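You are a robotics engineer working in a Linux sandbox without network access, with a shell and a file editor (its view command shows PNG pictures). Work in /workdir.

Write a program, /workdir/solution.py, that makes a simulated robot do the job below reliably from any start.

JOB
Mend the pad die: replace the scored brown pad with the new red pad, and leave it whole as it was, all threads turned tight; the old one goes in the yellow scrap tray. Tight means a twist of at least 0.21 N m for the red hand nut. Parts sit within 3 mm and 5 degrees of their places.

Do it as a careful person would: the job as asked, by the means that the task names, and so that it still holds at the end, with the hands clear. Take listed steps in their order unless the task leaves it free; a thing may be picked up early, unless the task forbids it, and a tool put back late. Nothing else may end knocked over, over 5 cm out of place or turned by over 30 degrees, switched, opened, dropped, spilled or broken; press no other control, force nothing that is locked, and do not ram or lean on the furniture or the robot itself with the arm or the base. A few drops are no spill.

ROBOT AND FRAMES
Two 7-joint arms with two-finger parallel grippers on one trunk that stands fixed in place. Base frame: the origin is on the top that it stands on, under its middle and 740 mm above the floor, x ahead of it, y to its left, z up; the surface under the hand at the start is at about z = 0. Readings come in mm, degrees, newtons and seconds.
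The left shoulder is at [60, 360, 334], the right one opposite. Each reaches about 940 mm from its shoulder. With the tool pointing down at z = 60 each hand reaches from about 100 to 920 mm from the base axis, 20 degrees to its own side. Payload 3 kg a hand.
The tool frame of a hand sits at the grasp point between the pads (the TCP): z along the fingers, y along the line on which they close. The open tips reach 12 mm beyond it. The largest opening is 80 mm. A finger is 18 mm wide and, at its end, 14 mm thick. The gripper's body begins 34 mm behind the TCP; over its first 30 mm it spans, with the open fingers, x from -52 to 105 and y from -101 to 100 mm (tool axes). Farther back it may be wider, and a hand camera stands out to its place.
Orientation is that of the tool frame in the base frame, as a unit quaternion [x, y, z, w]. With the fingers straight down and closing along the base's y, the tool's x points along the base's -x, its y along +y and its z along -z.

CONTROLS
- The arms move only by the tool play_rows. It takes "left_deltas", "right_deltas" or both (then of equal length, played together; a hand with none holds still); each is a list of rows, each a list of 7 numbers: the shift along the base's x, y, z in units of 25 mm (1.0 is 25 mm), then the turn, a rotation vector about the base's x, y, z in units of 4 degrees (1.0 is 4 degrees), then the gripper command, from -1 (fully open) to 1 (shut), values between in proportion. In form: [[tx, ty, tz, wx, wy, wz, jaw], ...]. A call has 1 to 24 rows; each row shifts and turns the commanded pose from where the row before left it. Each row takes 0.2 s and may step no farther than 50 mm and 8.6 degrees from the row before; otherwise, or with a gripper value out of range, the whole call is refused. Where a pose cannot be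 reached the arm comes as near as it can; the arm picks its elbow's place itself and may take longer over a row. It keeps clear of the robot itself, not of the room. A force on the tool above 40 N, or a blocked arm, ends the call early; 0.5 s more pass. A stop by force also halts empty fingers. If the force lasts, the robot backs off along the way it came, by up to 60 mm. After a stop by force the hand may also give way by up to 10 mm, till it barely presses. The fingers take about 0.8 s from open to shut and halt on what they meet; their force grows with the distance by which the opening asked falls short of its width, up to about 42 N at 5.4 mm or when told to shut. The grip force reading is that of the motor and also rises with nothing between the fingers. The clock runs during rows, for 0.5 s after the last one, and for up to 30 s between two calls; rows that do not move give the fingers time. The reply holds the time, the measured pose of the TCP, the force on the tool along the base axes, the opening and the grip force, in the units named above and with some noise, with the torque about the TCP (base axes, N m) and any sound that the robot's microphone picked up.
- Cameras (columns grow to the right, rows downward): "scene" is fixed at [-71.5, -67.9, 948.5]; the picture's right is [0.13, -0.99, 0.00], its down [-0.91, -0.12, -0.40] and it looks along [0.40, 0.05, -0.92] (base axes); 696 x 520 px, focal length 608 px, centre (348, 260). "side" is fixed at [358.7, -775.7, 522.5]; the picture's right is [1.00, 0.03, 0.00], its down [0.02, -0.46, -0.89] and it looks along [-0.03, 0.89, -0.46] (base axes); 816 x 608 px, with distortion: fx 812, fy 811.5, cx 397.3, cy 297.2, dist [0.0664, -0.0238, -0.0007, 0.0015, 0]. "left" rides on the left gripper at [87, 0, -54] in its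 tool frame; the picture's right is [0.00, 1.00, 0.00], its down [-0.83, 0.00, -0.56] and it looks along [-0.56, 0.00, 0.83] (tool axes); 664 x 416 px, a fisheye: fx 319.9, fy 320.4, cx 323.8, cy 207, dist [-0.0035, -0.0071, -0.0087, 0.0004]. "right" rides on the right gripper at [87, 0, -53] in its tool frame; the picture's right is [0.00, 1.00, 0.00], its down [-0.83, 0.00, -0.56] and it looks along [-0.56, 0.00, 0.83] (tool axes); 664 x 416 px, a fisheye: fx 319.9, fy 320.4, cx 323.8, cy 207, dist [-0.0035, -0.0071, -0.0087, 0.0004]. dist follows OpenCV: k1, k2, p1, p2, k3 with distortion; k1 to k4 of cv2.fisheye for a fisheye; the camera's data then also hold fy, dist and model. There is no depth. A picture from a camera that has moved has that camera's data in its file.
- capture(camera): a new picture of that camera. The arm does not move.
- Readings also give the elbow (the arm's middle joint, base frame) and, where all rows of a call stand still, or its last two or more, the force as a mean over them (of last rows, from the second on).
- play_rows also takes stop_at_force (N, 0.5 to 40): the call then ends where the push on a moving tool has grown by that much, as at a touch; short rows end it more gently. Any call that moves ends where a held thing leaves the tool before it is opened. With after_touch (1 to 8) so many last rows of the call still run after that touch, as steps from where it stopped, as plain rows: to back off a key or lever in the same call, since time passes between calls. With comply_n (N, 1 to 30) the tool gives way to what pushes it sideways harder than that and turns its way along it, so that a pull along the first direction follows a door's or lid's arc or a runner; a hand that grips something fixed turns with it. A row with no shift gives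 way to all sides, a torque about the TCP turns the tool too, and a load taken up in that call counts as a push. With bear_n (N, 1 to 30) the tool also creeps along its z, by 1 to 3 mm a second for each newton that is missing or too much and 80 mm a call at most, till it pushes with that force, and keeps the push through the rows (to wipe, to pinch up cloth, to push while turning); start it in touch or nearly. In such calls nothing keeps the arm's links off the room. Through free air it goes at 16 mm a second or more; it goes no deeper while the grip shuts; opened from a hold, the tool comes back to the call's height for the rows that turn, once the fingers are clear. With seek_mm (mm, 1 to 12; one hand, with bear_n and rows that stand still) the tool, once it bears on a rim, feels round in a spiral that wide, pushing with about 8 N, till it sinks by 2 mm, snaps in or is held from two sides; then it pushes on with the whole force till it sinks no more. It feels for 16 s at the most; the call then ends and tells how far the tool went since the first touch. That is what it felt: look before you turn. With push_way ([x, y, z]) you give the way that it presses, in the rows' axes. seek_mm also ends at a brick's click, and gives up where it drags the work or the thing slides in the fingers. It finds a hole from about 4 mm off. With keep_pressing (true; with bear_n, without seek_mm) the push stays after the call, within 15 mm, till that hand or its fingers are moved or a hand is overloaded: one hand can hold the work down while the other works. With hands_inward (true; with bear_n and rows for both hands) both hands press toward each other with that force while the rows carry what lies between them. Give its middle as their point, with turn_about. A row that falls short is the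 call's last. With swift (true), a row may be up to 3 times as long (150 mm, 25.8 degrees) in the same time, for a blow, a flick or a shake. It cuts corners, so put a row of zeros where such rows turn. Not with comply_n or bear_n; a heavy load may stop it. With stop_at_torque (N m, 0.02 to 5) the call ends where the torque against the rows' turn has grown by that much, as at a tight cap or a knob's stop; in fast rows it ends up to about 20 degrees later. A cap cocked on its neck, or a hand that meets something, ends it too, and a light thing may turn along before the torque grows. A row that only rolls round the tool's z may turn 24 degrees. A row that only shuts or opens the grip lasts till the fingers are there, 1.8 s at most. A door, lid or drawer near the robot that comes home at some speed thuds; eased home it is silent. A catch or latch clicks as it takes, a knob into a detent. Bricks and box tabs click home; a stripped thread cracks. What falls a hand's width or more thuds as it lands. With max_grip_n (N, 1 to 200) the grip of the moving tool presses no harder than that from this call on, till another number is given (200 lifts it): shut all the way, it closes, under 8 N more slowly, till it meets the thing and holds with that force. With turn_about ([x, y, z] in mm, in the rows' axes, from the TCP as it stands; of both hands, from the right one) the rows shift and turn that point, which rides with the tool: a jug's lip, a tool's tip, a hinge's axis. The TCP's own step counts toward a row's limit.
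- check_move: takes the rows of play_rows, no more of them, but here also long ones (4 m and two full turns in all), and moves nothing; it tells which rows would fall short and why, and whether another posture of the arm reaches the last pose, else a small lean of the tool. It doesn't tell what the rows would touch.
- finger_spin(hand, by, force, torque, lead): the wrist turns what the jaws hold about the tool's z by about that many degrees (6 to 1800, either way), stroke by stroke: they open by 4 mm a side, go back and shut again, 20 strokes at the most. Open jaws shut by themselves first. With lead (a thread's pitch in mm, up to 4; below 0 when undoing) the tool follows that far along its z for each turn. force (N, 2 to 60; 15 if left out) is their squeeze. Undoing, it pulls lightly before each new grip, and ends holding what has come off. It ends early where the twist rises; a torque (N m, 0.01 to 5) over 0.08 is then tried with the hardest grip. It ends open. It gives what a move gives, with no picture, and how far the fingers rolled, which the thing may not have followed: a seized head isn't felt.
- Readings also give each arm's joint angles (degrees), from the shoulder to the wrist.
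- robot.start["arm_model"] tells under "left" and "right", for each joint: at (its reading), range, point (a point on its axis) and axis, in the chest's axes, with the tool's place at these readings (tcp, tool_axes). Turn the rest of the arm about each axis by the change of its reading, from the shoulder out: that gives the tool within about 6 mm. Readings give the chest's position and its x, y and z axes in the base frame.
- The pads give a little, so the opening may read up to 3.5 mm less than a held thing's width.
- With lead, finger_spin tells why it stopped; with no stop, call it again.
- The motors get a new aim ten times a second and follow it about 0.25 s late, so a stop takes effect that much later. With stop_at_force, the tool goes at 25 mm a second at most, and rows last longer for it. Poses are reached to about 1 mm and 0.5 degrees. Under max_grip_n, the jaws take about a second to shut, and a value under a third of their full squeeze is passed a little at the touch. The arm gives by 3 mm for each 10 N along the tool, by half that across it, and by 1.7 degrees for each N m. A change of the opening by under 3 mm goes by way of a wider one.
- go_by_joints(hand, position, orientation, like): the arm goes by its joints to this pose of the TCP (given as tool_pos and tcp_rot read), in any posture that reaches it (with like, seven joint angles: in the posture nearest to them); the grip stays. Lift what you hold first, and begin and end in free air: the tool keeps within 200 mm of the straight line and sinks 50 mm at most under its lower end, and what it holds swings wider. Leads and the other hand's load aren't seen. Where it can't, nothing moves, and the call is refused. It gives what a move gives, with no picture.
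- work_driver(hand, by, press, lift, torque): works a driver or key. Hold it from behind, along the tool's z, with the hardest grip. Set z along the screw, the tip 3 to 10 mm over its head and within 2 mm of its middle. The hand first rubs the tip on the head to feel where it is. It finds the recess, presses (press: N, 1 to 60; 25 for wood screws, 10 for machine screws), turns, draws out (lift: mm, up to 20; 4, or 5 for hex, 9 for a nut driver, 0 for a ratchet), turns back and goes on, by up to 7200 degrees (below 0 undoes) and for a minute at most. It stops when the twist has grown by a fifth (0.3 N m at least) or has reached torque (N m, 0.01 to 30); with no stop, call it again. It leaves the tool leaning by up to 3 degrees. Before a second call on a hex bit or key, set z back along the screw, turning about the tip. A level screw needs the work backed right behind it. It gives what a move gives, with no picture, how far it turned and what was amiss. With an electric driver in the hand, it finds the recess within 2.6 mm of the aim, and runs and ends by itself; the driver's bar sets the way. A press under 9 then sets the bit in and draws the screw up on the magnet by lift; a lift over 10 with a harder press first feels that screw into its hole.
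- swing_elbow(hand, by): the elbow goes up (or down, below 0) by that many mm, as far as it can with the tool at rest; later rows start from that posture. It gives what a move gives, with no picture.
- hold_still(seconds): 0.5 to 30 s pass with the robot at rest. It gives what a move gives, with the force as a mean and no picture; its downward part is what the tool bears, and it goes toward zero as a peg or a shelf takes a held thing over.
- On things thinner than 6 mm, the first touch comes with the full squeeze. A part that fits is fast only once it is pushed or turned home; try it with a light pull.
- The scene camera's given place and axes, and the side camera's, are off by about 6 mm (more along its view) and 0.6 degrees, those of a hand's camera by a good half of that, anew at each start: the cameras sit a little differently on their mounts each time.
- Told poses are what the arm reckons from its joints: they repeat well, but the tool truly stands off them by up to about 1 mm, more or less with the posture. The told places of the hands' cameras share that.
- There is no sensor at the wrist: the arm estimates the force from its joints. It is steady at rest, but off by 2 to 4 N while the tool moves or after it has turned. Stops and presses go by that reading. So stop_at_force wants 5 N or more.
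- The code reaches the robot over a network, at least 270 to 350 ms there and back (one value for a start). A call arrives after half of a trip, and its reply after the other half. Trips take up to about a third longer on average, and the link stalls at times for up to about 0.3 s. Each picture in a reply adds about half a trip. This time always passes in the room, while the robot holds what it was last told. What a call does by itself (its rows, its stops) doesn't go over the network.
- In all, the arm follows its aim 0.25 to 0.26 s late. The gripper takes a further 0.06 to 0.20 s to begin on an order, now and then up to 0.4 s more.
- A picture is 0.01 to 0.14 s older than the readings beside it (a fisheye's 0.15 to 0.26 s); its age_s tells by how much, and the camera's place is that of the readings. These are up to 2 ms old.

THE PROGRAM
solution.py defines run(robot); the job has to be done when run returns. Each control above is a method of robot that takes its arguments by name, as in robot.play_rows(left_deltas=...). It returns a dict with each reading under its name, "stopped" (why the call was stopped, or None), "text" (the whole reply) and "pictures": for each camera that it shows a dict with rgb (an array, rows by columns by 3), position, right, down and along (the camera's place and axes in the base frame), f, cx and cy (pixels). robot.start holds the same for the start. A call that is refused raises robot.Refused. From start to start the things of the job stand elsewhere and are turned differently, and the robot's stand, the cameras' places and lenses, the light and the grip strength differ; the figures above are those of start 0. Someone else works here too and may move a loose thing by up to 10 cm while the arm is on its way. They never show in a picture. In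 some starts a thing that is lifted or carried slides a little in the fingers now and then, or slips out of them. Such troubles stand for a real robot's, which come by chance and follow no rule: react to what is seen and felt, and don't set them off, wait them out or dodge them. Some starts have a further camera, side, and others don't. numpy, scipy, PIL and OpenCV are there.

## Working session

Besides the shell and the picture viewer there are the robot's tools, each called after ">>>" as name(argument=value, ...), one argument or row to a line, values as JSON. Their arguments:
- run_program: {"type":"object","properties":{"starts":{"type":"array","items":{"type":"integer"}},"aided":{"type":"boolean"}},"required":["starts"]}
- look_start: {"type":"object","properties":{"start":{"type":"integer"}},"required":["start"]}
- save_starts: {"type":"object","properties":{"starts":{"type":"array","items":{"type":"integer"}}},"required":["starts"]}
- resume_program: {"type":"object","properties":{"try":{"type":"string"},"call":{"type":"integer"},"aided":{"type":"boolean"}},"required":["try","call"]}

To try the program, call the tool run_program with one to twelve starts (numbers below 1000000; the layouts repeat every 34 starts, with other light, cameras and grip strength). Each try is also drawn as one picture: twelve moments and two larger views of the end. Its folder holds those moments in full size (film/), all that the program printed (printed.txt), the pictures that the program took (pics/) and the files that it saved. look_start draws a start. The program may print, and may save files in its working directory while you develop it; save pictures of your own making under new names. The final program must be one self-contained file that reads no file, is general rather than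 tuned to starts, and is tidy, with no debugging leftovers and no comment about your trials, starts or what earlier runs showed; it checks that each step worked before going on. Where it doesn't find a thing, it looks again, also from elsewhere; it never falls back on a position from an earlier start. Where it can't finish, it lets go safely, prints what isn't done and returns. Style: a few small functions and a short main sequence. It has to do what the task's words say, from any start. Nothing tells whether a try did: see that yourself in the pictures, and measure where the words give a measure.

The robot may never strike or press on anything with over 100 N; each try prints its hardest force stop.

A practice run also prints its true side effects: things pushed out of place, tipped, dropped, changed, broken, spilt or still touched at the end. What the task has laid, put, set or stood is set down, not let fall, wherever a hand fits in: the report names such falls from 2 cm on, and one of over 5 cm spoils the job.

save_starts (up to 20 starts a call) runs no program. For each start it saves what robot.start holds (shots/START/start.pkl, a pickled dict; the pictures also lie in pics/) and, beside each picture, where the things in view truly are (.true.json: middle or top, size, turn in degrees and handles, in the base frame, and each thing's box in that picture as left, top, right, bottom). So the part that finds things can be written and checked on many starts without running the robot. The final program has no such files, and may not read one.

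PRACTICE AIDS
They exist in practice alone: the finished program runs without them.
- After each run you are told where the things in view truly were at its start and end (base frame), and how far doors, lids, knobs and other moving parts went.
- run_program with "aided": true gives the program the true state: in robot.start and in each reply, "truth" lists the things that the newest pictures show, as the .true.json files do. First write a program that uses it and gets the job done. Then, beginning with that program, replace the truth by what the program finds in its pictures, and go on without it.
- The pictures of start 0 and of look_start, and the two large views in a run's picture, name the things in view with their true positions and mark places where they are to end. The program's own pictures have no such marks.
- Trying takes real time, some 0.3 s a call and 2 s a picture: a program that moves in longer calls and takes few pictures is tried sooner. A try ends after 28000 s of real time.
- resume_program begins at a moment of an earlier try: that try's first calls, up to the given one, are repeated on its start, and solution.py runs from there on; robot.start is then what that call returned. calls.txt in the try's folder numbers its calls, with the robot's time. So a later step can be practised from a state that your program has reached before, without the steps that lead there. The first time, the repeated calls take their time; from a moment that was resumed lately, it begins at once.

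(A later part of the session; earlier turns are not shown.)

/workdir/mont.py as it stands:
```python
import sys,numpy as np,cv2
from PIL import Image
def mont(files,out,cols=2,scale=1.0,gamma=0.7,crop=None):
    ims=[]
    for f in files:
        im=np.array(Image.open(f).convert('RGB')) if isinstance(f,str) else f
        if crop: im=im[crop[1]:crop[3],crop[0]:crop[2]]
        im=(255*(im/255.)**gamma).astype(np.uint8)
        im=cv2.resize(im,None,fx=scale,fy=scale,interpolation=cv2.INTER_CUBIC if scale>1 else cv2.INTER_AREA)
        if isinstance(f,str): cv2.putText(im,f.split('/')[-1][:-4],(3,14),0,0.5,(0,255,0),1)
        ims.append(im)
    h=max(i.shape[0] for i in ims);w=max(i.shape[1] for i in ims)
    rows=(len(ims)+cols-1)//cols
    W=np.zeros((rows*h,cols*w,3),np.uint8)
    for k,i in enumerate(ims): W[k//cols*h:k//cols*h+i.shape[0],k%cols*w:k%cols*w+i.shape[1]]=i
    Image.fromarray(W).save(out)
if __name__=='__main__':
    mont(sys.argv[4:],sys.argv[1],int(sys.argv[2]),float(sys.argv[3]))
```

```bash
cd /workdir && ls && ls src && cat src/a_geometry.py src/b_models.py
```

```text
cam.py
explib.py
layouts.txt
mont.py
pics
runs
shots
solution.py
src
start0
t_dims.py
t_scene.py
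a_geometry.py
b_models.py
c_vision.py
"""Mend the pad die: nuts and keeper off, pads swapped, keeper and nuts back on.

Lengths are in mm and angles in degrees. A pose is a 4 x 4 matrix, in the base frame unless
said otherwise. A part's own frame sits at its middle, with x along its length and z up.
"""
import functools
import itertools
from dataclasses import dataclass

import cv2
import numpy as np
from numpy.linalg import inv, norm
from scipy.optimize import least_squares
from scipy.spatial import ConvexHull
from scipy.spatial.transform import Rotation


# ---------------------------------------------------------------- poses and shapes

def pose(x=0.0, y=0.0, z=0.0, yaw=0.0, pitch=0.0, roll=0.0):
    matrix = np.eye(4)
    matrix[:3, :3] = Rotation.from_euler("ZYX", [yaw, pitch, roll], degrees=True).as_matrix()
    matrix[:3, 3] = x, y, z
    return matrix


def moved(at, shift=(0, 0, 0), turn=(0, 0, 0)):
    """The pose shifted, and turned about its own origin by a rotation vector."""
    matrix = at.copy()
    matrix[:3, :3] = cv2.Rodrigues(np.radians(np.asarray(turn, float)))[0] @ at[:3, :3]
    matrix[:3, 3] += shift
    return matrix


def raised(at, by):
    return moved(at, (0, 0, by))


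def at_height(at, z):
    return raised(at, z - at[2, 3])


def difference(start, end):
    """The shift and the rotation vector that lead from one pose to another."""
    turn = Rotation.from_matrix(end[:3, :3] @ start[:3, :3].T).as_rotvec(degrees=True)
    return end[:3, 3] - start[:3, 3], turn


def transform(at, points):
    return points @ at[:3, :3].T + at[:3, 3]


def yaw_of(at):
    return np.degrees(np.arctan2(-at[0, 1], at[1, 1]))


def tilt_of(at):
    return np.degrees(np.arccos(np.clip(at[2, 2], -1, 1)))


def wrapped(angle, period=360):
    return (angle + period / 2) % period - period / 2


class Solid:
    """A convex body between two rings of corners."""

    def __init__(self, low, high):
        low, high = np.array(low, float), np.array(high, float)
        self.corners = np.vstack([low, high])
        self.planes = np.unique(ConvexHull(self.corners).equations.round(5), axis=0)
        starts = np.vstack([low, high, low])
        ends = np.vstack([np.roll(low, 1, 0), np.roll(high, 1, 0), high])
        points, tangents = [], []
        for start, edge in zip(starts, ends - starts):
            count = int(np.ceil(norm(edge) / 5))
            points += [start + edge * (k + 0.5) / count for k in range(count)]
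            tangents += [edge / norm(edge)] * count
        self.points, self.tangents = np.array(points), np.array(tangents)


class Shape:
    """A union of solids, with points spread along their edges."""

    def __init__(self, *solids):
        self.solids = solids
        self.corners = np.vstack([solid.corners for solid in solids])
        self.points = np.vstack([solid.points for solid in solids])
        self.tangents = np.vstack([solid.tangents for solid in solids])

    def depth(self, at, origin, rays):
        """How far each ray runs before it meets the shape; infinite where it misses."""
        origin, rays = transform(inv(at), origin), rays @ at[:3, :3]
        depth = np.full(rays.shape[:-1], np.inf)
        for solid in self.solids:
            normals, offsets = solid.planes[:, :3], solid.planes[:, 3]
            rate = rays @ normals.T + 1e-12
            run = -(normals @ origin + offsets) / rate
            enter = np.where(rate < 0, run, -np.inf).max(-1)
            leave = np.where(rate > 0, run, np.inf).min(-1)
            depth = np.where((enter < leave) & (enter > 0), np.minimum(depth, enter), depth)
        return depth

    def distance(self, at, points):
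        """A lower bound of each point's distance from the shape; negative inside."""
        points = transform(inv(at), points)
        return np.min([(points @ solid.planes[:, :3].T + solid.planes[:, 3]).max(-1)
                       for solid in self.solids], axis=0)

    def standing(self, at, floor):
        """The pose raised or lowered until the shape's lowest point is at that height."""
        return raised(at, floor - transform(at, self.corners)[:, 2].min())


def ring(x0, x1, y0, y1, z):
    return [(x0, y0, z), (x1, y0, z), (x1, y1, z), (x0, y1, z)]


def box(x0, x1, y0, y1, z0, z1):
    return Solid(ring(x0, x1, y0, y1, z0), ring(x0, x1, y0, y1, z1))


def cylinder(radius, z0, z1, at=np.eye(4), sides=16):
    angles = np.arange(sides) * 2 * np.pi / sides
    rim = radius * np.c_[np.cos(angles), np.sin(angles), np.zeros(sides)]
    return Solid(transform(at, rim + (0, 0, z0)), transform(at, rim + (0, 0, z1)))


def gap(placed, others):
    """The least distance between one (shape, pose) pair and some others."""
    shape, at = placed
    points, least = transform(at, shape.points), np.inf
    for other, other_at in others:
        distance = other.distance(other_at, points).min()
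        if 0 < distance < 50:
            distance = max(min(distance, shape.distance(at, transform(other_at, other.points)).min()), 0)
        least = min(least, distance)
    return least


# ---------------------------------------------------------------- the things of the job

@dataclass
class Kind:
    shape: Shape
    colour: tuple               # least and most hue, least and most saturation
    period: float = 180         # it looks the same after this turn about its z
    rolls: tuple = (0,)         # the turns about its x in which it can lie still
    width: float = 0            # between the fingers
    grip_height: float = 0      # of the TCP over its middle
    grip_shifts: tuple = (0,)   # of the TCP along its length


@dataclass(eq=False)
class Part:
    name: str
    kind: Kind
    at: np.ndarray = None


RED, BROWN = (-20, 11, 0.45, 1), (10, 36, 0.3, 0.85)
YELLOW, BLUE = (36, 65, 0.55, 1), (200, 240, 0.35, 1)

PAD_SHAPE = Shape(box(-49.5, 49.5, -15.6, 15.6, -20, -6), box(-43.5, 43.5, -10.5, 10.5, -6, 20))
KEEPER_SHAPE = Shape(box(-102, -45, -24, 24, -5, 5), box(45, 102, -24, 24, -5, 5),
                     box(-45, 45, -24, -12, -5, 5), box(-45, 45, 12, 24, -5, 5))
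NUT_SHAPE = Shape(cylinder(12.6, -1, 7), cylinder(7, -7, -1, sides=8),
                  *[cylinder(3.8, -1, 6.3, pose(yaw=45 * k) @ pose(11), 8) for k in range(8)])
TRAY_SHAPE = Shape(box(-75, 75, -45, 45, -15, 15), box(-70, 70, -50, 50, -15, 15))

OLD_PAD = Kind(PAD_SHAPE, BROWN, 180, (0, 101, 180), 22, 10, (0, -15, 15, -30, 30))
NEW_PAD = Kind(PAD_SHAPE, RED, 180, (0, 101, 180), 22, 10, (0, -15, 15, -30, 30))
KEEPER = Kind(KEEPER_SHAPE, BLUE, 180, (0,), 48, 8.5, (0, -12, 12))
NUT = Kind(NUT_SHAPE, RED, 45, (0, 90, 180), 29, 7)
TRAY = Kind(TRAY_SHAPE, YELLOW)

STUDS = (86, -86)
DIE_BASE = Shape(box(-100, 100, -23, 23, 0, 28),
                 box(-100, -51, -23, 23, 28, 42), box(51, 100, -23, 23, 28, 42),
                 box(-51, 51, -23, -17, 28, 42), box(-51, 51, 17, 23, 28, 42),
                 box(-82, -58, -44, 44, 0, 10), box(58, 82, -44, 44, 0, 10),
                 *[cylinder(4, 42, 62, pose(x), 6) for x in STUDS])
LEAFLET = Shape(Solid(ring(0, 193, -210, 210, 0), ring(134, 138, -210, 210, 265)))
MAST_FOOT = Shape(cylinder(52, 0, 80), box(-120, 72, -28, 28, 80, 115))

PAD_SEAT, KEEPER_SEAT = pose(z=48), pose(z=47)
NUT_SEATS = [pose(x, 0, 59) for x in STUDS]
TRAY_FLOOR = 4
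PITCH = 1.25
THREAD_LENGTH = 8       # a loose nut on the stud's tip stands this far over its seat
TWISTS = (0.30, 0.25)   # N m: what is asked for, and what will do if the fingers slip

FINGERS_DOWN = pose(pitch=180)


@functools.lru_cache
def hand_shape(opening, margin=0):
    """Fingers, gripper body and camera in the tool frame."""
    inner, wide, back = opening / 2, 9 + margin / 3, -34 + margin
    fingers = []
    for side in (1, -1):
        tip = ring(-wide, wide, side * inner, side * (inner + 14 + margin / 3), -6)
        root = ring(-wide - 2, wide + 2, side * inner, side * (inner + 28 + margin / 3), -34)
        fingers += [Solid(tip, np.add(tip, (0, 0, 18))), Solid(tip, root)]
    return Shape(*fingers, box(-32 - margin, 32 + margin, -101 - margin, 101 + margin, -110, back),
                 box(-52 - margin, 52 + margin, -55, 55, -230, -64),
                 box(68, 105 + margin, -18 - margin, 18 + margin, -100, back - 4))
```

```bash
cd /workdir && cat src/c_vision.py
```

```text
# ---------------------------------------------------------------- pictures

LYING = (20, 20, 0, 0, 0, 30)       # how a part on a level surface can be off
ANYHOW = (10, 10, 10, 20, 20, 30)   # how a part that has fallen can be off


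class View:
    """One white-balanced picture, its camera, and the shapes known to be in the way."""

    def __init__(self, picture, at=None, screens=()):
        self.at = camera_pose(picture) if at is None else at
        self.screens = list(screens)
        self.focal = np.array([picture["f"], picture.get("fy", picture["f"])])
        self.middle = np.array([picture["cx"], picture["cy"]]) - 0.5
        self.fisheye = picture.get("model") == "fisheye"
        dist = list(picture.get("dist", [0] * 5))
        self.radial = [1] + (dist if self.fisheye else [dist[0], dist[1], dist[4]])
        rgb = cv2.GaussianBlur(np.asarray(picture["rgb"], np.float32), (0, 0), 0.7)
        lit = rgb[rgb.mean(2) > 0.5 * rgb.mean()]
        self.rgb = rgb / np.median(lit / lit.mean(1, keepdims=True), axis=0) / np.median(lit)
        self.hsv = cv2.cvtColor(self.rgb, cv2.COLOR_RGB2HSV)
        self.strengths = {}

    def stretch(self, radius):
        return np.polynomial.polynomial.polyval(np.minimum(radius, 1.5) ** 2, self.radial)

    def project(self, points, at=None):
        points = transform(inv(self.at if at is None else at), points)
        across = norm(points[..., :2], axis=-1, keepdims=True) + 1e-9
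        angle = np.arctan2(across, points[..., 2:])
        radius = angle if self.fisheye else np.tan(np.minimum(angle, 1.4))
        return self.middle + self.focal * points[..., :2] / across * radius * self.stretch(radius)

    def rays(self, pixels):
        flat = (pixels - self.middle) / self.focal
        radius = seen = norm(flat, axis=-1, keepdims=True) + 1e-9
        for _ in range(5):
            radius = seen / self.stretch(radius)
        angle = radius if self.fisheye else np.arctan(radius)
        return np.concatenate([flat / seen * np.sin(angle), np.cos(angle)], -1) @ self.at[:3, :3].T

    def on_plane(self, pixels, z):
        rays = self.rays(pixels)
        return self.at[:3, 3] + rays * (z - self.at[2, 3]) / np.minimum(rays[..., 2:], -1e-3)

    def covers(self, pixels):
        inside = np.all((pixels > 1) & (pixels < np.array(self.rgb.shape[1::-1]) - 2), axis=-1)
        return inside & (norm((pixels - self.middle) / self.focal, axis=-1) < 1.0)

    def depth(self, placed, pixels):
        """The distance to the nearest of some (shape, pose) pairs at each pixel."""
        rays, depth = self.rays(pixels), np.full(pixels.shape[:-1], np.inf)
        for shape, at in placed:
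            depth = np.minimum(depth, shape.depth(at, self.at[:3, 3], rays))
        return depth

    def shows(self, points, others, pixels=None):
        pixels = self.project(points) if pixels is None else pixels
        distance = norm(points - self.at[:3, 3], axis=-1)
        return self.covers(pixels) & (self.depth(self.screens + others, pixels) > distance - 2)

    def strength(self, colour):
        """The chroma of the pixels that have this colour, and zero elsewhere."""
        if colour not in self.strengths:
            hue, saturation, value = cv2.split(self.hsv)
            low, high, least, most = colour
            match = ((hue - low) % 360 < high - low) & (saturation > least) & (saturation <= most)
            chroma = saturation * value
            self.strengths[colour] = np.where(match & (chroma > 0.06), chroma, np.float32(0))
        return self.strengths[colour]

    def blobs(self, colour):
        """The pixels of each patch of a colour."""
        mask = (self.strength(colour) > 0).astype(np.uint8)
        mask = cv2.morphologyEx(mask, cv2.MORPH_CLOSE, np.ones((3, 3)))
        mask = cv2.morphologyEx(mask, cv2.MORPH_OPEN, np.ones((3, 3)))
        count, labels, stats, _ = cv2.connectedComponentsWithStats(mask)
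        return [np.argwhere(labels == k)[:, ::-1].astype(float)
                for k in range(1, count) if stats[k, cv2.CC_STAT_AREA] > 30]


def camera_pose(picture):
    at = np.eye(4)
    at[:3] = np.column_stack([picture[key] for key in ("right", "down", "along", "position")])
    return at


def sample(image, pixels):
    flat = pixels.reshape(1, -1, 2).astype(np.float32)
    if not flat.size:
        return np.zeros(pixels.shape[:-1] + image.shape[2:])
    values = [cv2.remap(image, flat[:, k:k + 30000], None, cv2.INTER_LINEAR)[0]
              for k in range(0, flat.shape[1], 30000)]
    return np.concatenate(values).reshape(pixels.shape[:-1] + image.shape[2:])


def outline(view, shape, at, others):
    """The shape's points on its visible outline, their pixels and the outward normals there."""
    points = transform(at, shape.points)
    pixels = view.project(points)
    normals = (view.project(transform(at, shape.points + 0.2 * shape.tangents)) - pixels)[:, ::-1]
    normals *= (1, -1) / (norm(normals, axis=1, keepdims=True) + 1e-9)
    probes = pixels + np.array([-0.2, 0.2, -3, 3])[:, None, None] * normals
    hit = np.isfinite(view.depth([(shape, at)], probes))
    keep = np.flatnonzero((hit[0] != hit[1]) & (hit[2] == hit[0]) & (hit[3] == hit[1]))
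    keep = keep[view.shows(points[keep], others, probes[2:, keep]).all(0)]
    return shape.points[keep], pixels[keep], np.where(hit[0, :, None], normals, -normals)[keep]


def match_outline(view, kind, at, others, reach):
    """Pair outline points with the nearest border of the part's colour within reach pixels."""
    points, pixels, normals = outline(view, kind.shape, at, others)
    steps = np.arange(-reach - 4, reach + 5)
    lines = pixels[:, None] + steps[:, None] * normals[:, None]
    inside = sample((view.strength(kind.colour) > 0).astype(np.float32), lines)
    drop = (inside[:, 1:-7] + inside[:, 2:-6] + inside[:, 3:-5]
            - inside[:, 5:-3] - inside[:, 6:-2] - inside[:, 7:-1])
    drop = np.where(drop > 2, drop + 5 - 0.05 * abs(steps[4:-4]), 0)
    keep = np.flatnonzero(drop.max(1) > 0)
    window = drop.argmax(1)[keep, None] + np.arange(9)
    rgb = sample(view.rgb, lines[keep[:, None], window])
    change = np.einsum("nkc,nc->nk", np.diff(rgb - rgb.mean(2, keepdims=True), axis=1),
                       rgb[:, 7] - rgb[:, 1])
    weight = np.maximum(change, 0) ** 2 * np.hanning(10)[1:-1] + 1e-15
    offset = ((steps[window[:, 1:]] - 0.5) * weight).sum(1) / weight.sum(1)
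    return points[keep], pixels[keep] + offset[:, None] * normals[keep], normals[keep]


def misfit(view, match, at, camera=None):
    points, pixels, normals = match
    return ((view.project(transform(at, points), camera) - pixels) * normals).sum(1)


def fit(views, kind, start, others, freedom, reaches, axes=np.eye(3)):
    """Move a part from its start pose until its outline lies on the borders in the pictures.

    freedom holds the likely shifts along, and turns about, the given axes.
    """
    free = np.flatnonzero(freedom)

    def posed(values):
        change = np.zeros(6)
        change[free] = values * np.array(freedom)[free]
        return moved(start, axes @ change[:3], axes @ change[3:])

    def errors(values):
        at = posed(values)
        return np.concatenate([misfit(view, match, at) for view, match in matches] + [values])

    values = np.zeros(len(free))
    for reach in reaches:
        matches = [(view, match_outline(view, kind, posed(values), others, reach)) for view in views]
        values = least_squares(errors, values, loss="cauchy", f_scale=reach / 4, max_nfev=15).x
    return posed(values)


def overlap(view, kind, at, others):
    """From 0 to 1: how well the part, posed so, covers the patch of its colour."""
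    corners = view.project(transform(at, kind.shape.points))
    low, high = corners.min(0), corners.max(0)
    rim = 0.2 * (high - low).min()
    pixels = np.stack(np.meshgrid(*np.linspace(low - rim, high + rim, 60).T), -1)
    pixels = pixels[view.covers(pixels)]
    own, other = view.depth([(kind.shape, at)], pixels), view.depth(view.screens + others, pixels)
    expected = own < other + 1
    seen = sample((view.strength(kind.colour) > 0).astype(np.float32), pixels) > 0.5
    return (expected & seen).sum() / max((expected | seen & np.isinf(other)).sum(), 60)


def footprint(view, blob, z):
    """The middle and direction of a patch if it lies at that height, and its length."""
    spots = view.on_plane(blob, z)[:, :2].astype(np.float32)
    (x, y), (length, width), yaw = cv2.minAreaRect(spots)
    return pose(x, y, yaw=yaw + 90 * (width > length)), max(length, width)


def search(view, kind, others, lookalikes=()):
    """The best (overlap, pose) of a loose part in one picture, however it lies."""
    best = 0, None
    size = np.ptp(kind.shape.corners[:, 0])
    for blob in view.blobs(kind.colour):
        around = blob + 3 * np.array([(1, 1), (1, -1), (-1, 1), (-1, -1)])[:, None]
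        blob = blob[np.isinf(view.depth(lookalikes, around)).all(0)]
        if len(blob) < 30:
            continue
        middle = blob.mean(0)
        behind = view.at[2, 3] + view.depth(others, middle) * view.rays(middle)[2]
        on_leaflet = np.isfinite(view.depth([o for o in others if o[0] is LEAFLET], middle))
        if on_leaflet and behind > 25:
            continue
        floors = [0, behind] if 3 < behind < 70 and not on_leaflet else [0]
        for floor, roll in itertools.product(floors, kind.rolls):
            lying = kind.shape.standing(pose(roll=roll), floor)
            place, length = footprint(view, blob, lying[2, 3])
            if not 0.65 * size < length < 1.6 * size:
                continue
            scale = view.focal[0] / norm(place[:3, 3] - view.at[:3, 3])
            reaches = [max(3, round(scale * min(size, 100) * part)) for part in (0.14, 0.07, 0.03, 0)]
            for yaw in (0, 180) if roll % 180 else (0, 22.5) if kind is NUT else (0,):
                at = fit([view], kind, place @ pose(yaw=yaw) @ lying, others, LYING, reaches)
                score = overlap(view, kind, at, others) - 0.03 * (roll != 0)
                if score > best[0] and gap((kind.shape, raised(at, 1)), others) > -12:
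                    best = score, at
    return best


def assembled(die, nut_yaws=(0, 0)):
    """(kind, pose, what may hide it) for each coloured part of the die as it is at first."""
    parts = [(KEEPER, die @ KEEPER_SEAT), (OLD_PAD, die @ PAD_SEAT)]
    parts += [(NUT, die @ seat @ pose(yaw=yaw)) for seat, yaw in zip(NUT_SEATS, nut_yaws)]
    return [(kind, at, [(DIE_BASE, die)] + [(k.shape, a) for k, a in parts if a is not at])
            for kind, at in parts]


def search_die(view):
    """The best (overlap, pose) of the assembled die in one picture."""
    best = 0, None
    for blob in view.blobs(BLUE):
        die, length = footprint(view, blob, KEEPER_SEAT[2, 3])
        if 160 < length < 250:
            die = die @ pose(yaw=180 * (die[1, 0] > 0))
            for reach in (6, 3):
                kind, at, others = assembled(die)[0]
                die = fit([view], kind, at, others, LYING, [reach]) @ inv(KEEPER_SEAT)
            score = np.mean([overlap(view, *part) for part in assembled(die)])
            if score > best[0]:
                best = score, die
    return best


def search_leaflet(view, die):
    """(contrast, pose) of the leaflet's foot: a straight edge behind the die, white beyond."""
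    best = 0, None
    grid = np.stack(np.meshgrid(np.arange(20, 400, 2.0), np.arange(-500, 500, 5.0), 0,
                                indexing="ij"), -1)[:, :, 0]
    for yaw in np.arange(-30, 30.1, 1):
        frame = pose(*die[:2, 3], yaw=yaw)
        pixels = view.project(transform(frame, grid))
        light = np.where(view.covers(pixels), np.log(sample(view.rgb, pixels).min(2) + 0.02), np.nan)
        step = np.clip(np.nan_to_num(light[3:] - light[:-3]), -0.3, 0.4)
        along = cv2.blur(step, (84, 3), borderType=cv2.BORDER_CONSTANT)
        row, column = np.unravel_index(along.argmax(), along.shape)
        if along.max() > best[0]:
            best = along.max(), frame @ pose(*grid[row, column] + (3, 0, 0))
    return best


def bare_table(view):
    """A function that tells how far points on the table are from anything seen on it."""
    cell, corner = 4.0, np.array([-100, -600, 0])
    grid = corner + cell * np.stack(np.meshgrid(range(200), range(300), 0), -1)[:, :, 0]
    pixels = view.project(grid)
    rgb = sample(cv2.GaussianBlur(view.rgb, (0, 0), 1.5), pixels) + 0.02
    contrast = cv2.morphologyEx(np.log(rgb.mean(2)), cv2.MORPH_GRADIENT, np.ones((3, 3)))
    bare = view.covers(pixels) & (contrast < 0.17) & (rgb.min(2) > 0.75 * rgb.max(2))
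    _, labels = cv2.connectedComponents(bare.astype(np.uint8), connectivity=4)
    table = labels == np.bincount(labels[bare]).argmax()
    room = cell * cv2.distanceTransform(table.astype(np.uint8), cv2.DIST_L2, 5)
    return lambda points: sample(room, (points - corner)[..., :2] / cell)
```

```bash
cd /workdir && cat explib.py t_dims.py t_scene.py; cat layouts.txt | head -50
```

```text
import numpy as np, pickle
from scipy.spatial.transform import Rotation as Rot
np.set_printoptions(suppress=True,precision=1)
DOWN=Rot.from_quat([0,1,0,0])
def ori(yaw,tilt=0): return Rot.from_euler('z',yaw,degrees=True)*Rot.from_euler('y',tilt,degrees=True)*DOWN
class Arm:
    def __init__(s,robot,name):
        s.r=robot;s.n=name;s.jaw=-1;s.take(robot.start);s.cp=s.pos.copy();s.cr=s.rot
    def take(s,rep):
        s.rep=rep;n=s.n
        s.pos=np.array(rep[n+'_tool_pos']);s.rot=Rot.from_quat(rep[n+'_tcp_rot']);s.f=np.array(rep[n+'_contact_force']);s.open=rep[n+'_opening']
        return rep
    def show(s,tag=''):
        n=s.n;r=s.rep
        extra=[l for l in r['text'].split('\n') if not l.startswith(('left_','right_','t:','chest','right joints','left joints'))]
        print(tag,'t',r['t'],s.pos,(s.rot*DOWN.inv()).as_euler('ZYX',degrees=True).round(1),'F',s.f,'T',r[n+'_ft_torque'],'open',s.open,r[n+'_gripper_force'],'q',r[n+'_joint angles'],[e[:110] for e in extra])
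    def rows(s,rows,**k):
        rep=s.take(s.r.play_rows(**{s.n+'_deltas':[list(map(float,r)) for r in rows]},**k))
        if 'out of reach' in rep['text']: s.show('ABORT'); raise RuntimeError('reach')
        return rep
    def go(s,p,R=None,step=40,still=1,**k):
        R=s.rot if R is None else R
        d=np.array(p,float)-s.pos;w=(R*s.rot.inv()).as_rotvec(degrees=True)
        n=int(max(1,np.ceil(np.linalg.norm(d)/step),np.ceil(np.linalg.norm(w)/8)))
        rows=[[*(d/n/25),*(w/n/4),s.jaw]]*n+[[0]*6+[s.jaw]]*still
        for i in range(0,len(rows),24): s.rows(rows[i:i+24],**k)
        s.show('go %s'%np.round(p,1))
    def grip(s,w,**k):
        s.jaw=1-w/40; s.rows([[0]*6+[s.jaw]]*2,**k); s.show('grip')
    def spin(s,**k):
        s.take(s.r.finger_spin(hand=s.n,**k)); s.show('spin %s'%k)
    def snap(s,name,cam=None):
        rep=s.r.capture(camera=cam or s.n); pickle.dump(rep,open(name+'.pkl','wb')); return rep
def truth(rep,name): return [t for t in rep['truth'] if t['name']==name and 'centre' in t]
def ptruth(rep):
    print('     ',[(t['name'][-7:],t['centre'],t['yaw'],t['tilt']) for t in rep.get('truth',[]) if 'centre' in t and any(k in t['name'] for k in WATCH)])

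WATCH=['red pad']
exec(open('src/a_geometry.py').read()); exec(open('src/c_vision.py').read())
import pickle,time
from types import SimpleNamespace as NS
from mont import mont
RED,BROWN,BLUE=(-20,11,.45,1),(10,34,.3,.85),(200,240,.35,1)
def hand(w):
    f=[s for g in (1,-1) for s in (box(-10,10,g*w/2,g*(w/2+14),-10,12),Solid(ring(-10,10,g*w/2,g*(w/2+14),-8),ring(-11,11,g*w/2,g*(w/2+28),-34)))]
    return Shape(*f,box(-32,32,-101,101,-110,-34))
def V(run,n,w):
    r=pickle.load(open(f'runs/{run}_start0/{n}.pkl','rb')); p=r['pictures']['right']
    m=np.eye(4); m[:3]=np.array([[0,1,0],[-.827,0,-.562],[-.562,0,.827],[86.6,0,-53.5]]).T
    return View(p,None,[(hand(w),camera_pose(p)@inv(m))])
def plate(a=102,b=24,c=46,d=12): return Shape(box(-a,-c,-b,b,-5,5),box(c,a,-b,b,-5,5),box(-c,c,d,b,-5,5),box(-c,c,-b,-d,-5,5))
def pad(a=50,b=16,h=-7,c=45,d=11): return Shape(box(-a,a,-b,b,-20,h),box(-c,c,-d,d,h,20))
def nut(r=12.6,l=12,s=3,z0=-2,z1=6): return Shape(cylinder(r,z0,z1+1),cylinder(7,-7,z0),*[cylinder(s,z0,z1,pose(yaw=45*k)@pose(l),8) for k in range(8)])
D=pose(355,-60,0,-90)
views={n:V('007',n,w) for n,w in [('c0',80),('c1',80),('c2',80),('p0',80),('p1',80),('o0',70),('o1',70),('p4',70),('n-60',45),('n0',45)]}
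views['e2']=V('008','e2',80)
names=['mx','my','mz','rx','ry','rz','dx','dy','dyaw','px','py','pyaw','n1x','n1y','n1a','n2x','n2y','n2a','rx','ry','ra']
dims=dict(plate=[102,24,46,12],pad=[50,16,-7,45,11],nut=[12.6,12,3,-2,6])
def items(x):
    d=pose(355+x[6],-60+x[7],0,-90+x[8]); P=pose(360+x[9],-291+x[10],5,-160+x[11]); n1=pose(250+x[12],-60+x[13],7,-91+x[14]); n2=pose(249+x[15],x[16],7,-93+x[17]); r=pose(239+x[18],-186+x[19],20,-50+x[20])
    pl=('plate',BLUE,d@pose(z=47)); ol=('pad',BROWN,d@pose(z=48)); a=('nut',RED,d@pose(86,0,59)); b=('nut',RED,d@pose(-86,0,59)); N1=('nut',RED,n1); N2=('nut',RED,n2); R=('pad',RED,r); P=('plate',BLUE,P)
    return d,dict(c0=[pl,ol,a,b,R],c1=[pl,ol,a,b,R],c2=[pl,ol,a,b,R],p0=[pl,ol,R],p1=[pl,ol,N1,N2,R],o0=[P,R],o1=[N1,N2,R],p4=[P,R],e2=[P,R,N1,N2],n0=[N1,N2],**{'n-60':[N1,R]})
mk=dict(plate=plate,pad=pad,nut=nut)
x=np.zeros(21); base={n:v.at.copy() for n,v in views.items()}
for it,reach in enumerate((16,10,6,4,3,3,3)):
    sh={k:mk[k](*v) for k,v in dims.items()}; M=[]
    d,I=items(x)
    for n,v in views.items():
        v.at=base[n]@moved(np.eye(4),x[:3],x[3:6])
        for j,(k,c,at) in enumerate(I[n]):
            m=match_outline(v,NS(shape=sh[k],colour=c),at,[(sh[kk],aa) for jj,(kk,_,aa) in enumerate(I[n]) if jj!=j]+[(Shape(box(-100,100,-23,23,0,42)),d)],reach)
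            idx=[np.argmin(norm(sh[k].points-p,axis=1)) for p in m[0]]
            M.append((n,j,k,m,idx))
    J={}
    for k,v in dims.items():
        J[k]=[]
        for i in range(len(v)):
            for e in (1e-3,-1e-3):
                q=mk[k](*(np.array(v)+e*np.eye(len(v))[i])).points
                if q.shape==sh[k].points.shape: J[k].append((q-sh[k].points)/e); break
            else: J[k].append(0*sh[k].points)
        J[k]=np.array(J[k])
    def res(z,split=False):
        _,I=items(z); dd=dict(plate=z[21:25],pad=z[25:30],nut=z[30:35]); C=moved(np.eye(4),z[:3],z[3:6])
        R=[misfit(views[n],(m[0]+np.tensordot(dd[k],J[k][:,idx],1),m[1],m[2]),I[n][j][2],base[n]@C) for n,j,k,m,idx in M]
        return R if split else np.concatenate(R+[z[21:]*(30 if it<2 else .3)]*5)
    z=least_squares(res,np.r_[x,np.zeros(14)],loss='soft_l1' if it<3 else 'cauchy',f_scale=.5).x; x=z[:21]
    if it>=2:
        for k,s in (('plate',z[21:25]),('pad',z[25:30]),('nut',z[30:35])): dims[k]=list(np.array(dims[k])+s)
print(dict(zip(range(21),x.round(2).tolist()))); print({k:np.round(v,2) for k,v in dims.items()})
print([(n,k,len(r),round(float(np.median(r)),2),round(float(np.median(abs(r))),2)) for (n,j,k,m,idx),r in zip(M,res(z,True)) if len(r)])
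ims=[]
for n in ('c0','c1','p4','n-60'):
    im=cv2.resize(np.clip(views[n].rgb*110,0,255).astype(np.uint8),None,fx=1.4,fy=1.4)
    for nn,j,k,m,idx in M:
        if nn==n:
            for p in m[1]: cv2.circle(im,tuple(np.round((p+.5)*1.4-.5).astype(int).tolist()),1,(0,255,0),-1)
    ims.append(im)
mont(ims,'pics/a.png',2,1)
for f in 'a_geometry b_models c_vision'.split(): exec(open(f'src/{f}.py').read())
import pickle,json,glob,time,sys
from mont import mont
ims=[]
cam=sys.argv[1]
for i in map(int,sys.argv[2:]):
    s=pickle.load(open(f'shots/{i}/start.pkl','rb')); T={}
    if cam not in s['pictures']: continue
    for f in glob.glob(f'shots/{i}/pics/*.true.json'):
        for t in json.load(open(f))['things']:
            if 'centre' in t: T[t['name']]=t
    t0=time.time()
    v=View(s['pictures'][cam]); sc,die=search_die(v)
    if die is None: print(i,'no die'); continue
    e=die[:2,3]-T['keeper plate']['centre'][:2]
    true=pose(*T['keeper plate']['centre'][:2],0,-90); v.at=true@inv(die)@v.at
    out=f'{i} die {sc:.2f} {e.round()} {yaw_of(die)+90:.1f}'; die=true
    c,L=search_leaflet(v,die); t=T['pad die leaflet']
    out+=f' | leaf {c:.2f} {((L@pose(96.5))[:2,3]-t["centre"][:2]).round()} {yaw_of(L)-t["yaw"]-90:.0f}'
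    oth=[(LEAFLET,L),(DIE_BASE,die),(MAST_FOOT,np.eye(4))]+[(k.shape,a) for k,a,_ in assembled(die)]
    for n,k,look in (('new red pad',NEW_PAD,oth[-2:]),('yellow scrap tray',TRAY,[])):
        sc,at=search(v,k,oth,look); t=T.get(n)
        out+=f' | {n[-4:]} {sc:.2f}'
        if t and at is not None: out+=f' {(at[:3,3]-t["centre"]).round()} {wrapped(yaw_of(at)-t["yaw"],180):.0f} t{tilt_of(at):.0f}'
    print(out,'%.1fs'%(time.time()-t0))
    g=np.stack(np.meshgrid(np.arange(640,-80,-4.),np.arange(500,-500,-4.),0,indexing='ij'),-1)[:,:,0]
    im=np.clip(sample(v.rgb,v.project(g))*110,0,255); im[bare_table(v)(g)>20,1]+=50; ims.append(np.clip(im,0,255).astype(np.uint8))
mont(ims,'pics/a.png',7,1,1)
0 ['scene', 'right', 'left', 'side'] [516.7, 188.6, 282.1] [509.5, -288.2, 305.3] [-71.5 -67.9 948.5] [-0.1, -0.2, 333.8]
    ('blue banded die', (250.0, -430.0, 32.0)) [30.0, 24.0, 48.0] -90.0 0
    ('green banded die', (250.0, -506.0, 32.0)) [45.0, 24.0, 48.0] -90.0 0
    ('keeper plate', (355.0, -60.0, 47.0)) [204.0, 48.0, 10.0] -90.0 0
    ('new red pad', (239.0, -186.0, 20.0)) [100.0, 32.0, 40.0] -50.0 0
    ('pad die leaflet', (572.0, -153.0, 133.0)) [420.0, 193.0, 265.0] -103.0 0
    ('red hand nut', (355.0, -146.0, 59.0)) [30.0, 30.0, 14.0] -90.0 0
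    ('red hand nut', (355.0, 26.0, 59.0)) [30.0, 30.0, 14.0] -90.0 0
    ('scored brown pad', (355.0, -60.0, 48.0)) [100.0, 32.0, 40.0] -90.0 0
    ('yellow scrap tray', (365.0, 165.0, 15.0)) [150.0, 100.0, 30.0] -90.0 0
1 ['scene', 'right', 'left', 'side'] [554.6, 83.0, 346.8] [573.4, -360.0, 240.9] [ 135.8  -52.  1089.5] [0.1, 0.2, 334.2]
    ('die set-up leaflet', (524.0, -680.0, 133.0)) [420.0, 193.0, 265.0] -90.0 0
    ('keeper plate', (255.0, -60.0, 47.0)) [204.0, 48.0, 10.0] -90.0 0
    ('new red pad', (85.0, -102.0, 20.0)) [100.0, 32.0, 40.0] -153.0 0
    ('pad die leaflet', (500.0, -68.0, 133.0)) [420.0, 193.0, 265.0] -82.0 0
    ('red hand nut', (255.0, -146.0, 59.0)) [30.0, 30.0, 14.0] -90.0 0
    ('red hand nut', (255.0, 26.0, 59.0)) [30.0, 30.0, 14.0] -90.0 0
    ('scored brown pad', (255.0, -60.0, 48.0)) [100.0, 32.0, 40.0] -90.0 0
    ('yellow scrap tray', (269.0, 118.0, 15.0)) [150.0, 100.0, 30.0] 172.0 0
2 ['scene', 'right', 'left', 'side'] [496.9, 185.2, 284.1] [501.6, -209.8, 354.1] [  5.   96.9 978.3] [-0.0, -0.2, 334.0]
    ('keeper plate', (305.0, -10.0, 47.0)) [204.0, 48.0, 10.0] -90.0 0
    ('new red pad', (251.0, -180.0, 20.0)) [100.0, 32.0, 40.0] -13.0 0
    ('pad die leaflet', (535.0, -80.0, 133.0)) [420.0, 193.0, 265.0] -91.0 0
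    ('red hand nut', (305.0, -96.0, 59.0)) [30.0, 30.0, 14.0] -90.0 0
    ('red hand nut', (305.0, 76.0, 59.0)) [30.0, 30.0, 14.0] -90.0 0
    ('scored brown pad', (305.0, -10.0, 48.0)) [100.0, 32.0, 40.0] -90.0 0
    ('yellow scrap tray', (315.0, 215.0, 15.0)) [150.0, 100.0, 30.0] -90.0 0
3 ['scene', 'right', 'left', 'side'] [421.0, 363.2, 359.9] [609.5, -44.6, 315.7] [275.3  69.7 978.3] [0.0, 0.1, 333.9]
    ('keeper plate', (305.0, 90.0, 47.0)) [204.0, 48.0, 10.0] -90.0 0
    ('new red pad', (332.0, -78.0, 20.0)) [100.0, 32.0, 40.0] -163.0 0
    ('pad die leaflet', (551.0, 29.0, 133.0)) [420.0, 193.0, 265.0] -86.0 0
    ('red hand nut', (305.0, 4.0, 59.0)) [30.0, 30.0, 14.0] -90.0 0
    ('red hand nut', (305.0, 176.0, 59.0)) [30.0, 30.0, 14.0] -90.0 0
    ('scored brown pad', (305.0, 90.0, 48.0)) [100.0, 32.0, 40.0] -90.0 0
    ('yellow scrap tray', (302.0, 273.0, 15.0)) [150.0, 100.0, 30.0] 93.0 0
4 ['scene', 'right', 'left', 'side'] [654.2, 172.4, 360.0] [493.5, -342.2, 366.0] [ -20.9  -12.9 1045.7] [0.0, -0.1, 333.9]
    ('blue banded die', (250.0, -430.0, 32.0)) [30.0, 24.0, 48.0] -90.0 0
    ('green banded die', (250.0, -506.0, 32.0)) [45.0, 24.0, 48.0] -90.0 0
    ('keeper plate', (355.0, -60.0, 47.0)) [204.0, 48.0, 10.0] -90.0 0
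    ('new red pad', (166.0, -260.0, 20.0)) [100.0, 32.0, 40.0] -42.0 0
    ('pad die leaflet', (592.0, 62.0, 133.0)) [420.0, 193.0, 265.0] -86.0 0
    ('red hand nut', (355.0, -146.0, 59.0)) [30.0, 30.0, 14.0] -90.0 0
    ('red hand nut', (355.0, 26.0, 59.0)) [30.0, 30.0, 14.0] -90.0 0
    ('scored brown pad', (355.0, -60.0, 48.0)) [100.0, 32.0, 40.0] -90.0 0
5 ['scene', 'right', 'left', 'side'] [539.1, 123.0, 297.3] [524.3, -298.3, 311.9] [  14.8 -170.9  981.2] [-0.1, 0.1, 334.0]
    ('blue banded die', (250.0, -430.0, 32.0)) [30.0, 24.0, 48.0] -90.0 0
    ('green banded die', (250.0, -506.0, 32.0)) [45.0, 24.0, 48.0] -90.0 0
    ('keeper plate', (355.0, -60.0, 47.0)) [204.0, 48.0, 10.0] -90.0 0
    ('new red pad', (218.0, -70.0, 20.0)) [100.0, 32.0, 40.0] 59.0 0
    ('pad die leaflet', (568.0, -183.0, 133.0)) [420.0, 193.0, 265.0] -88.0 0
```

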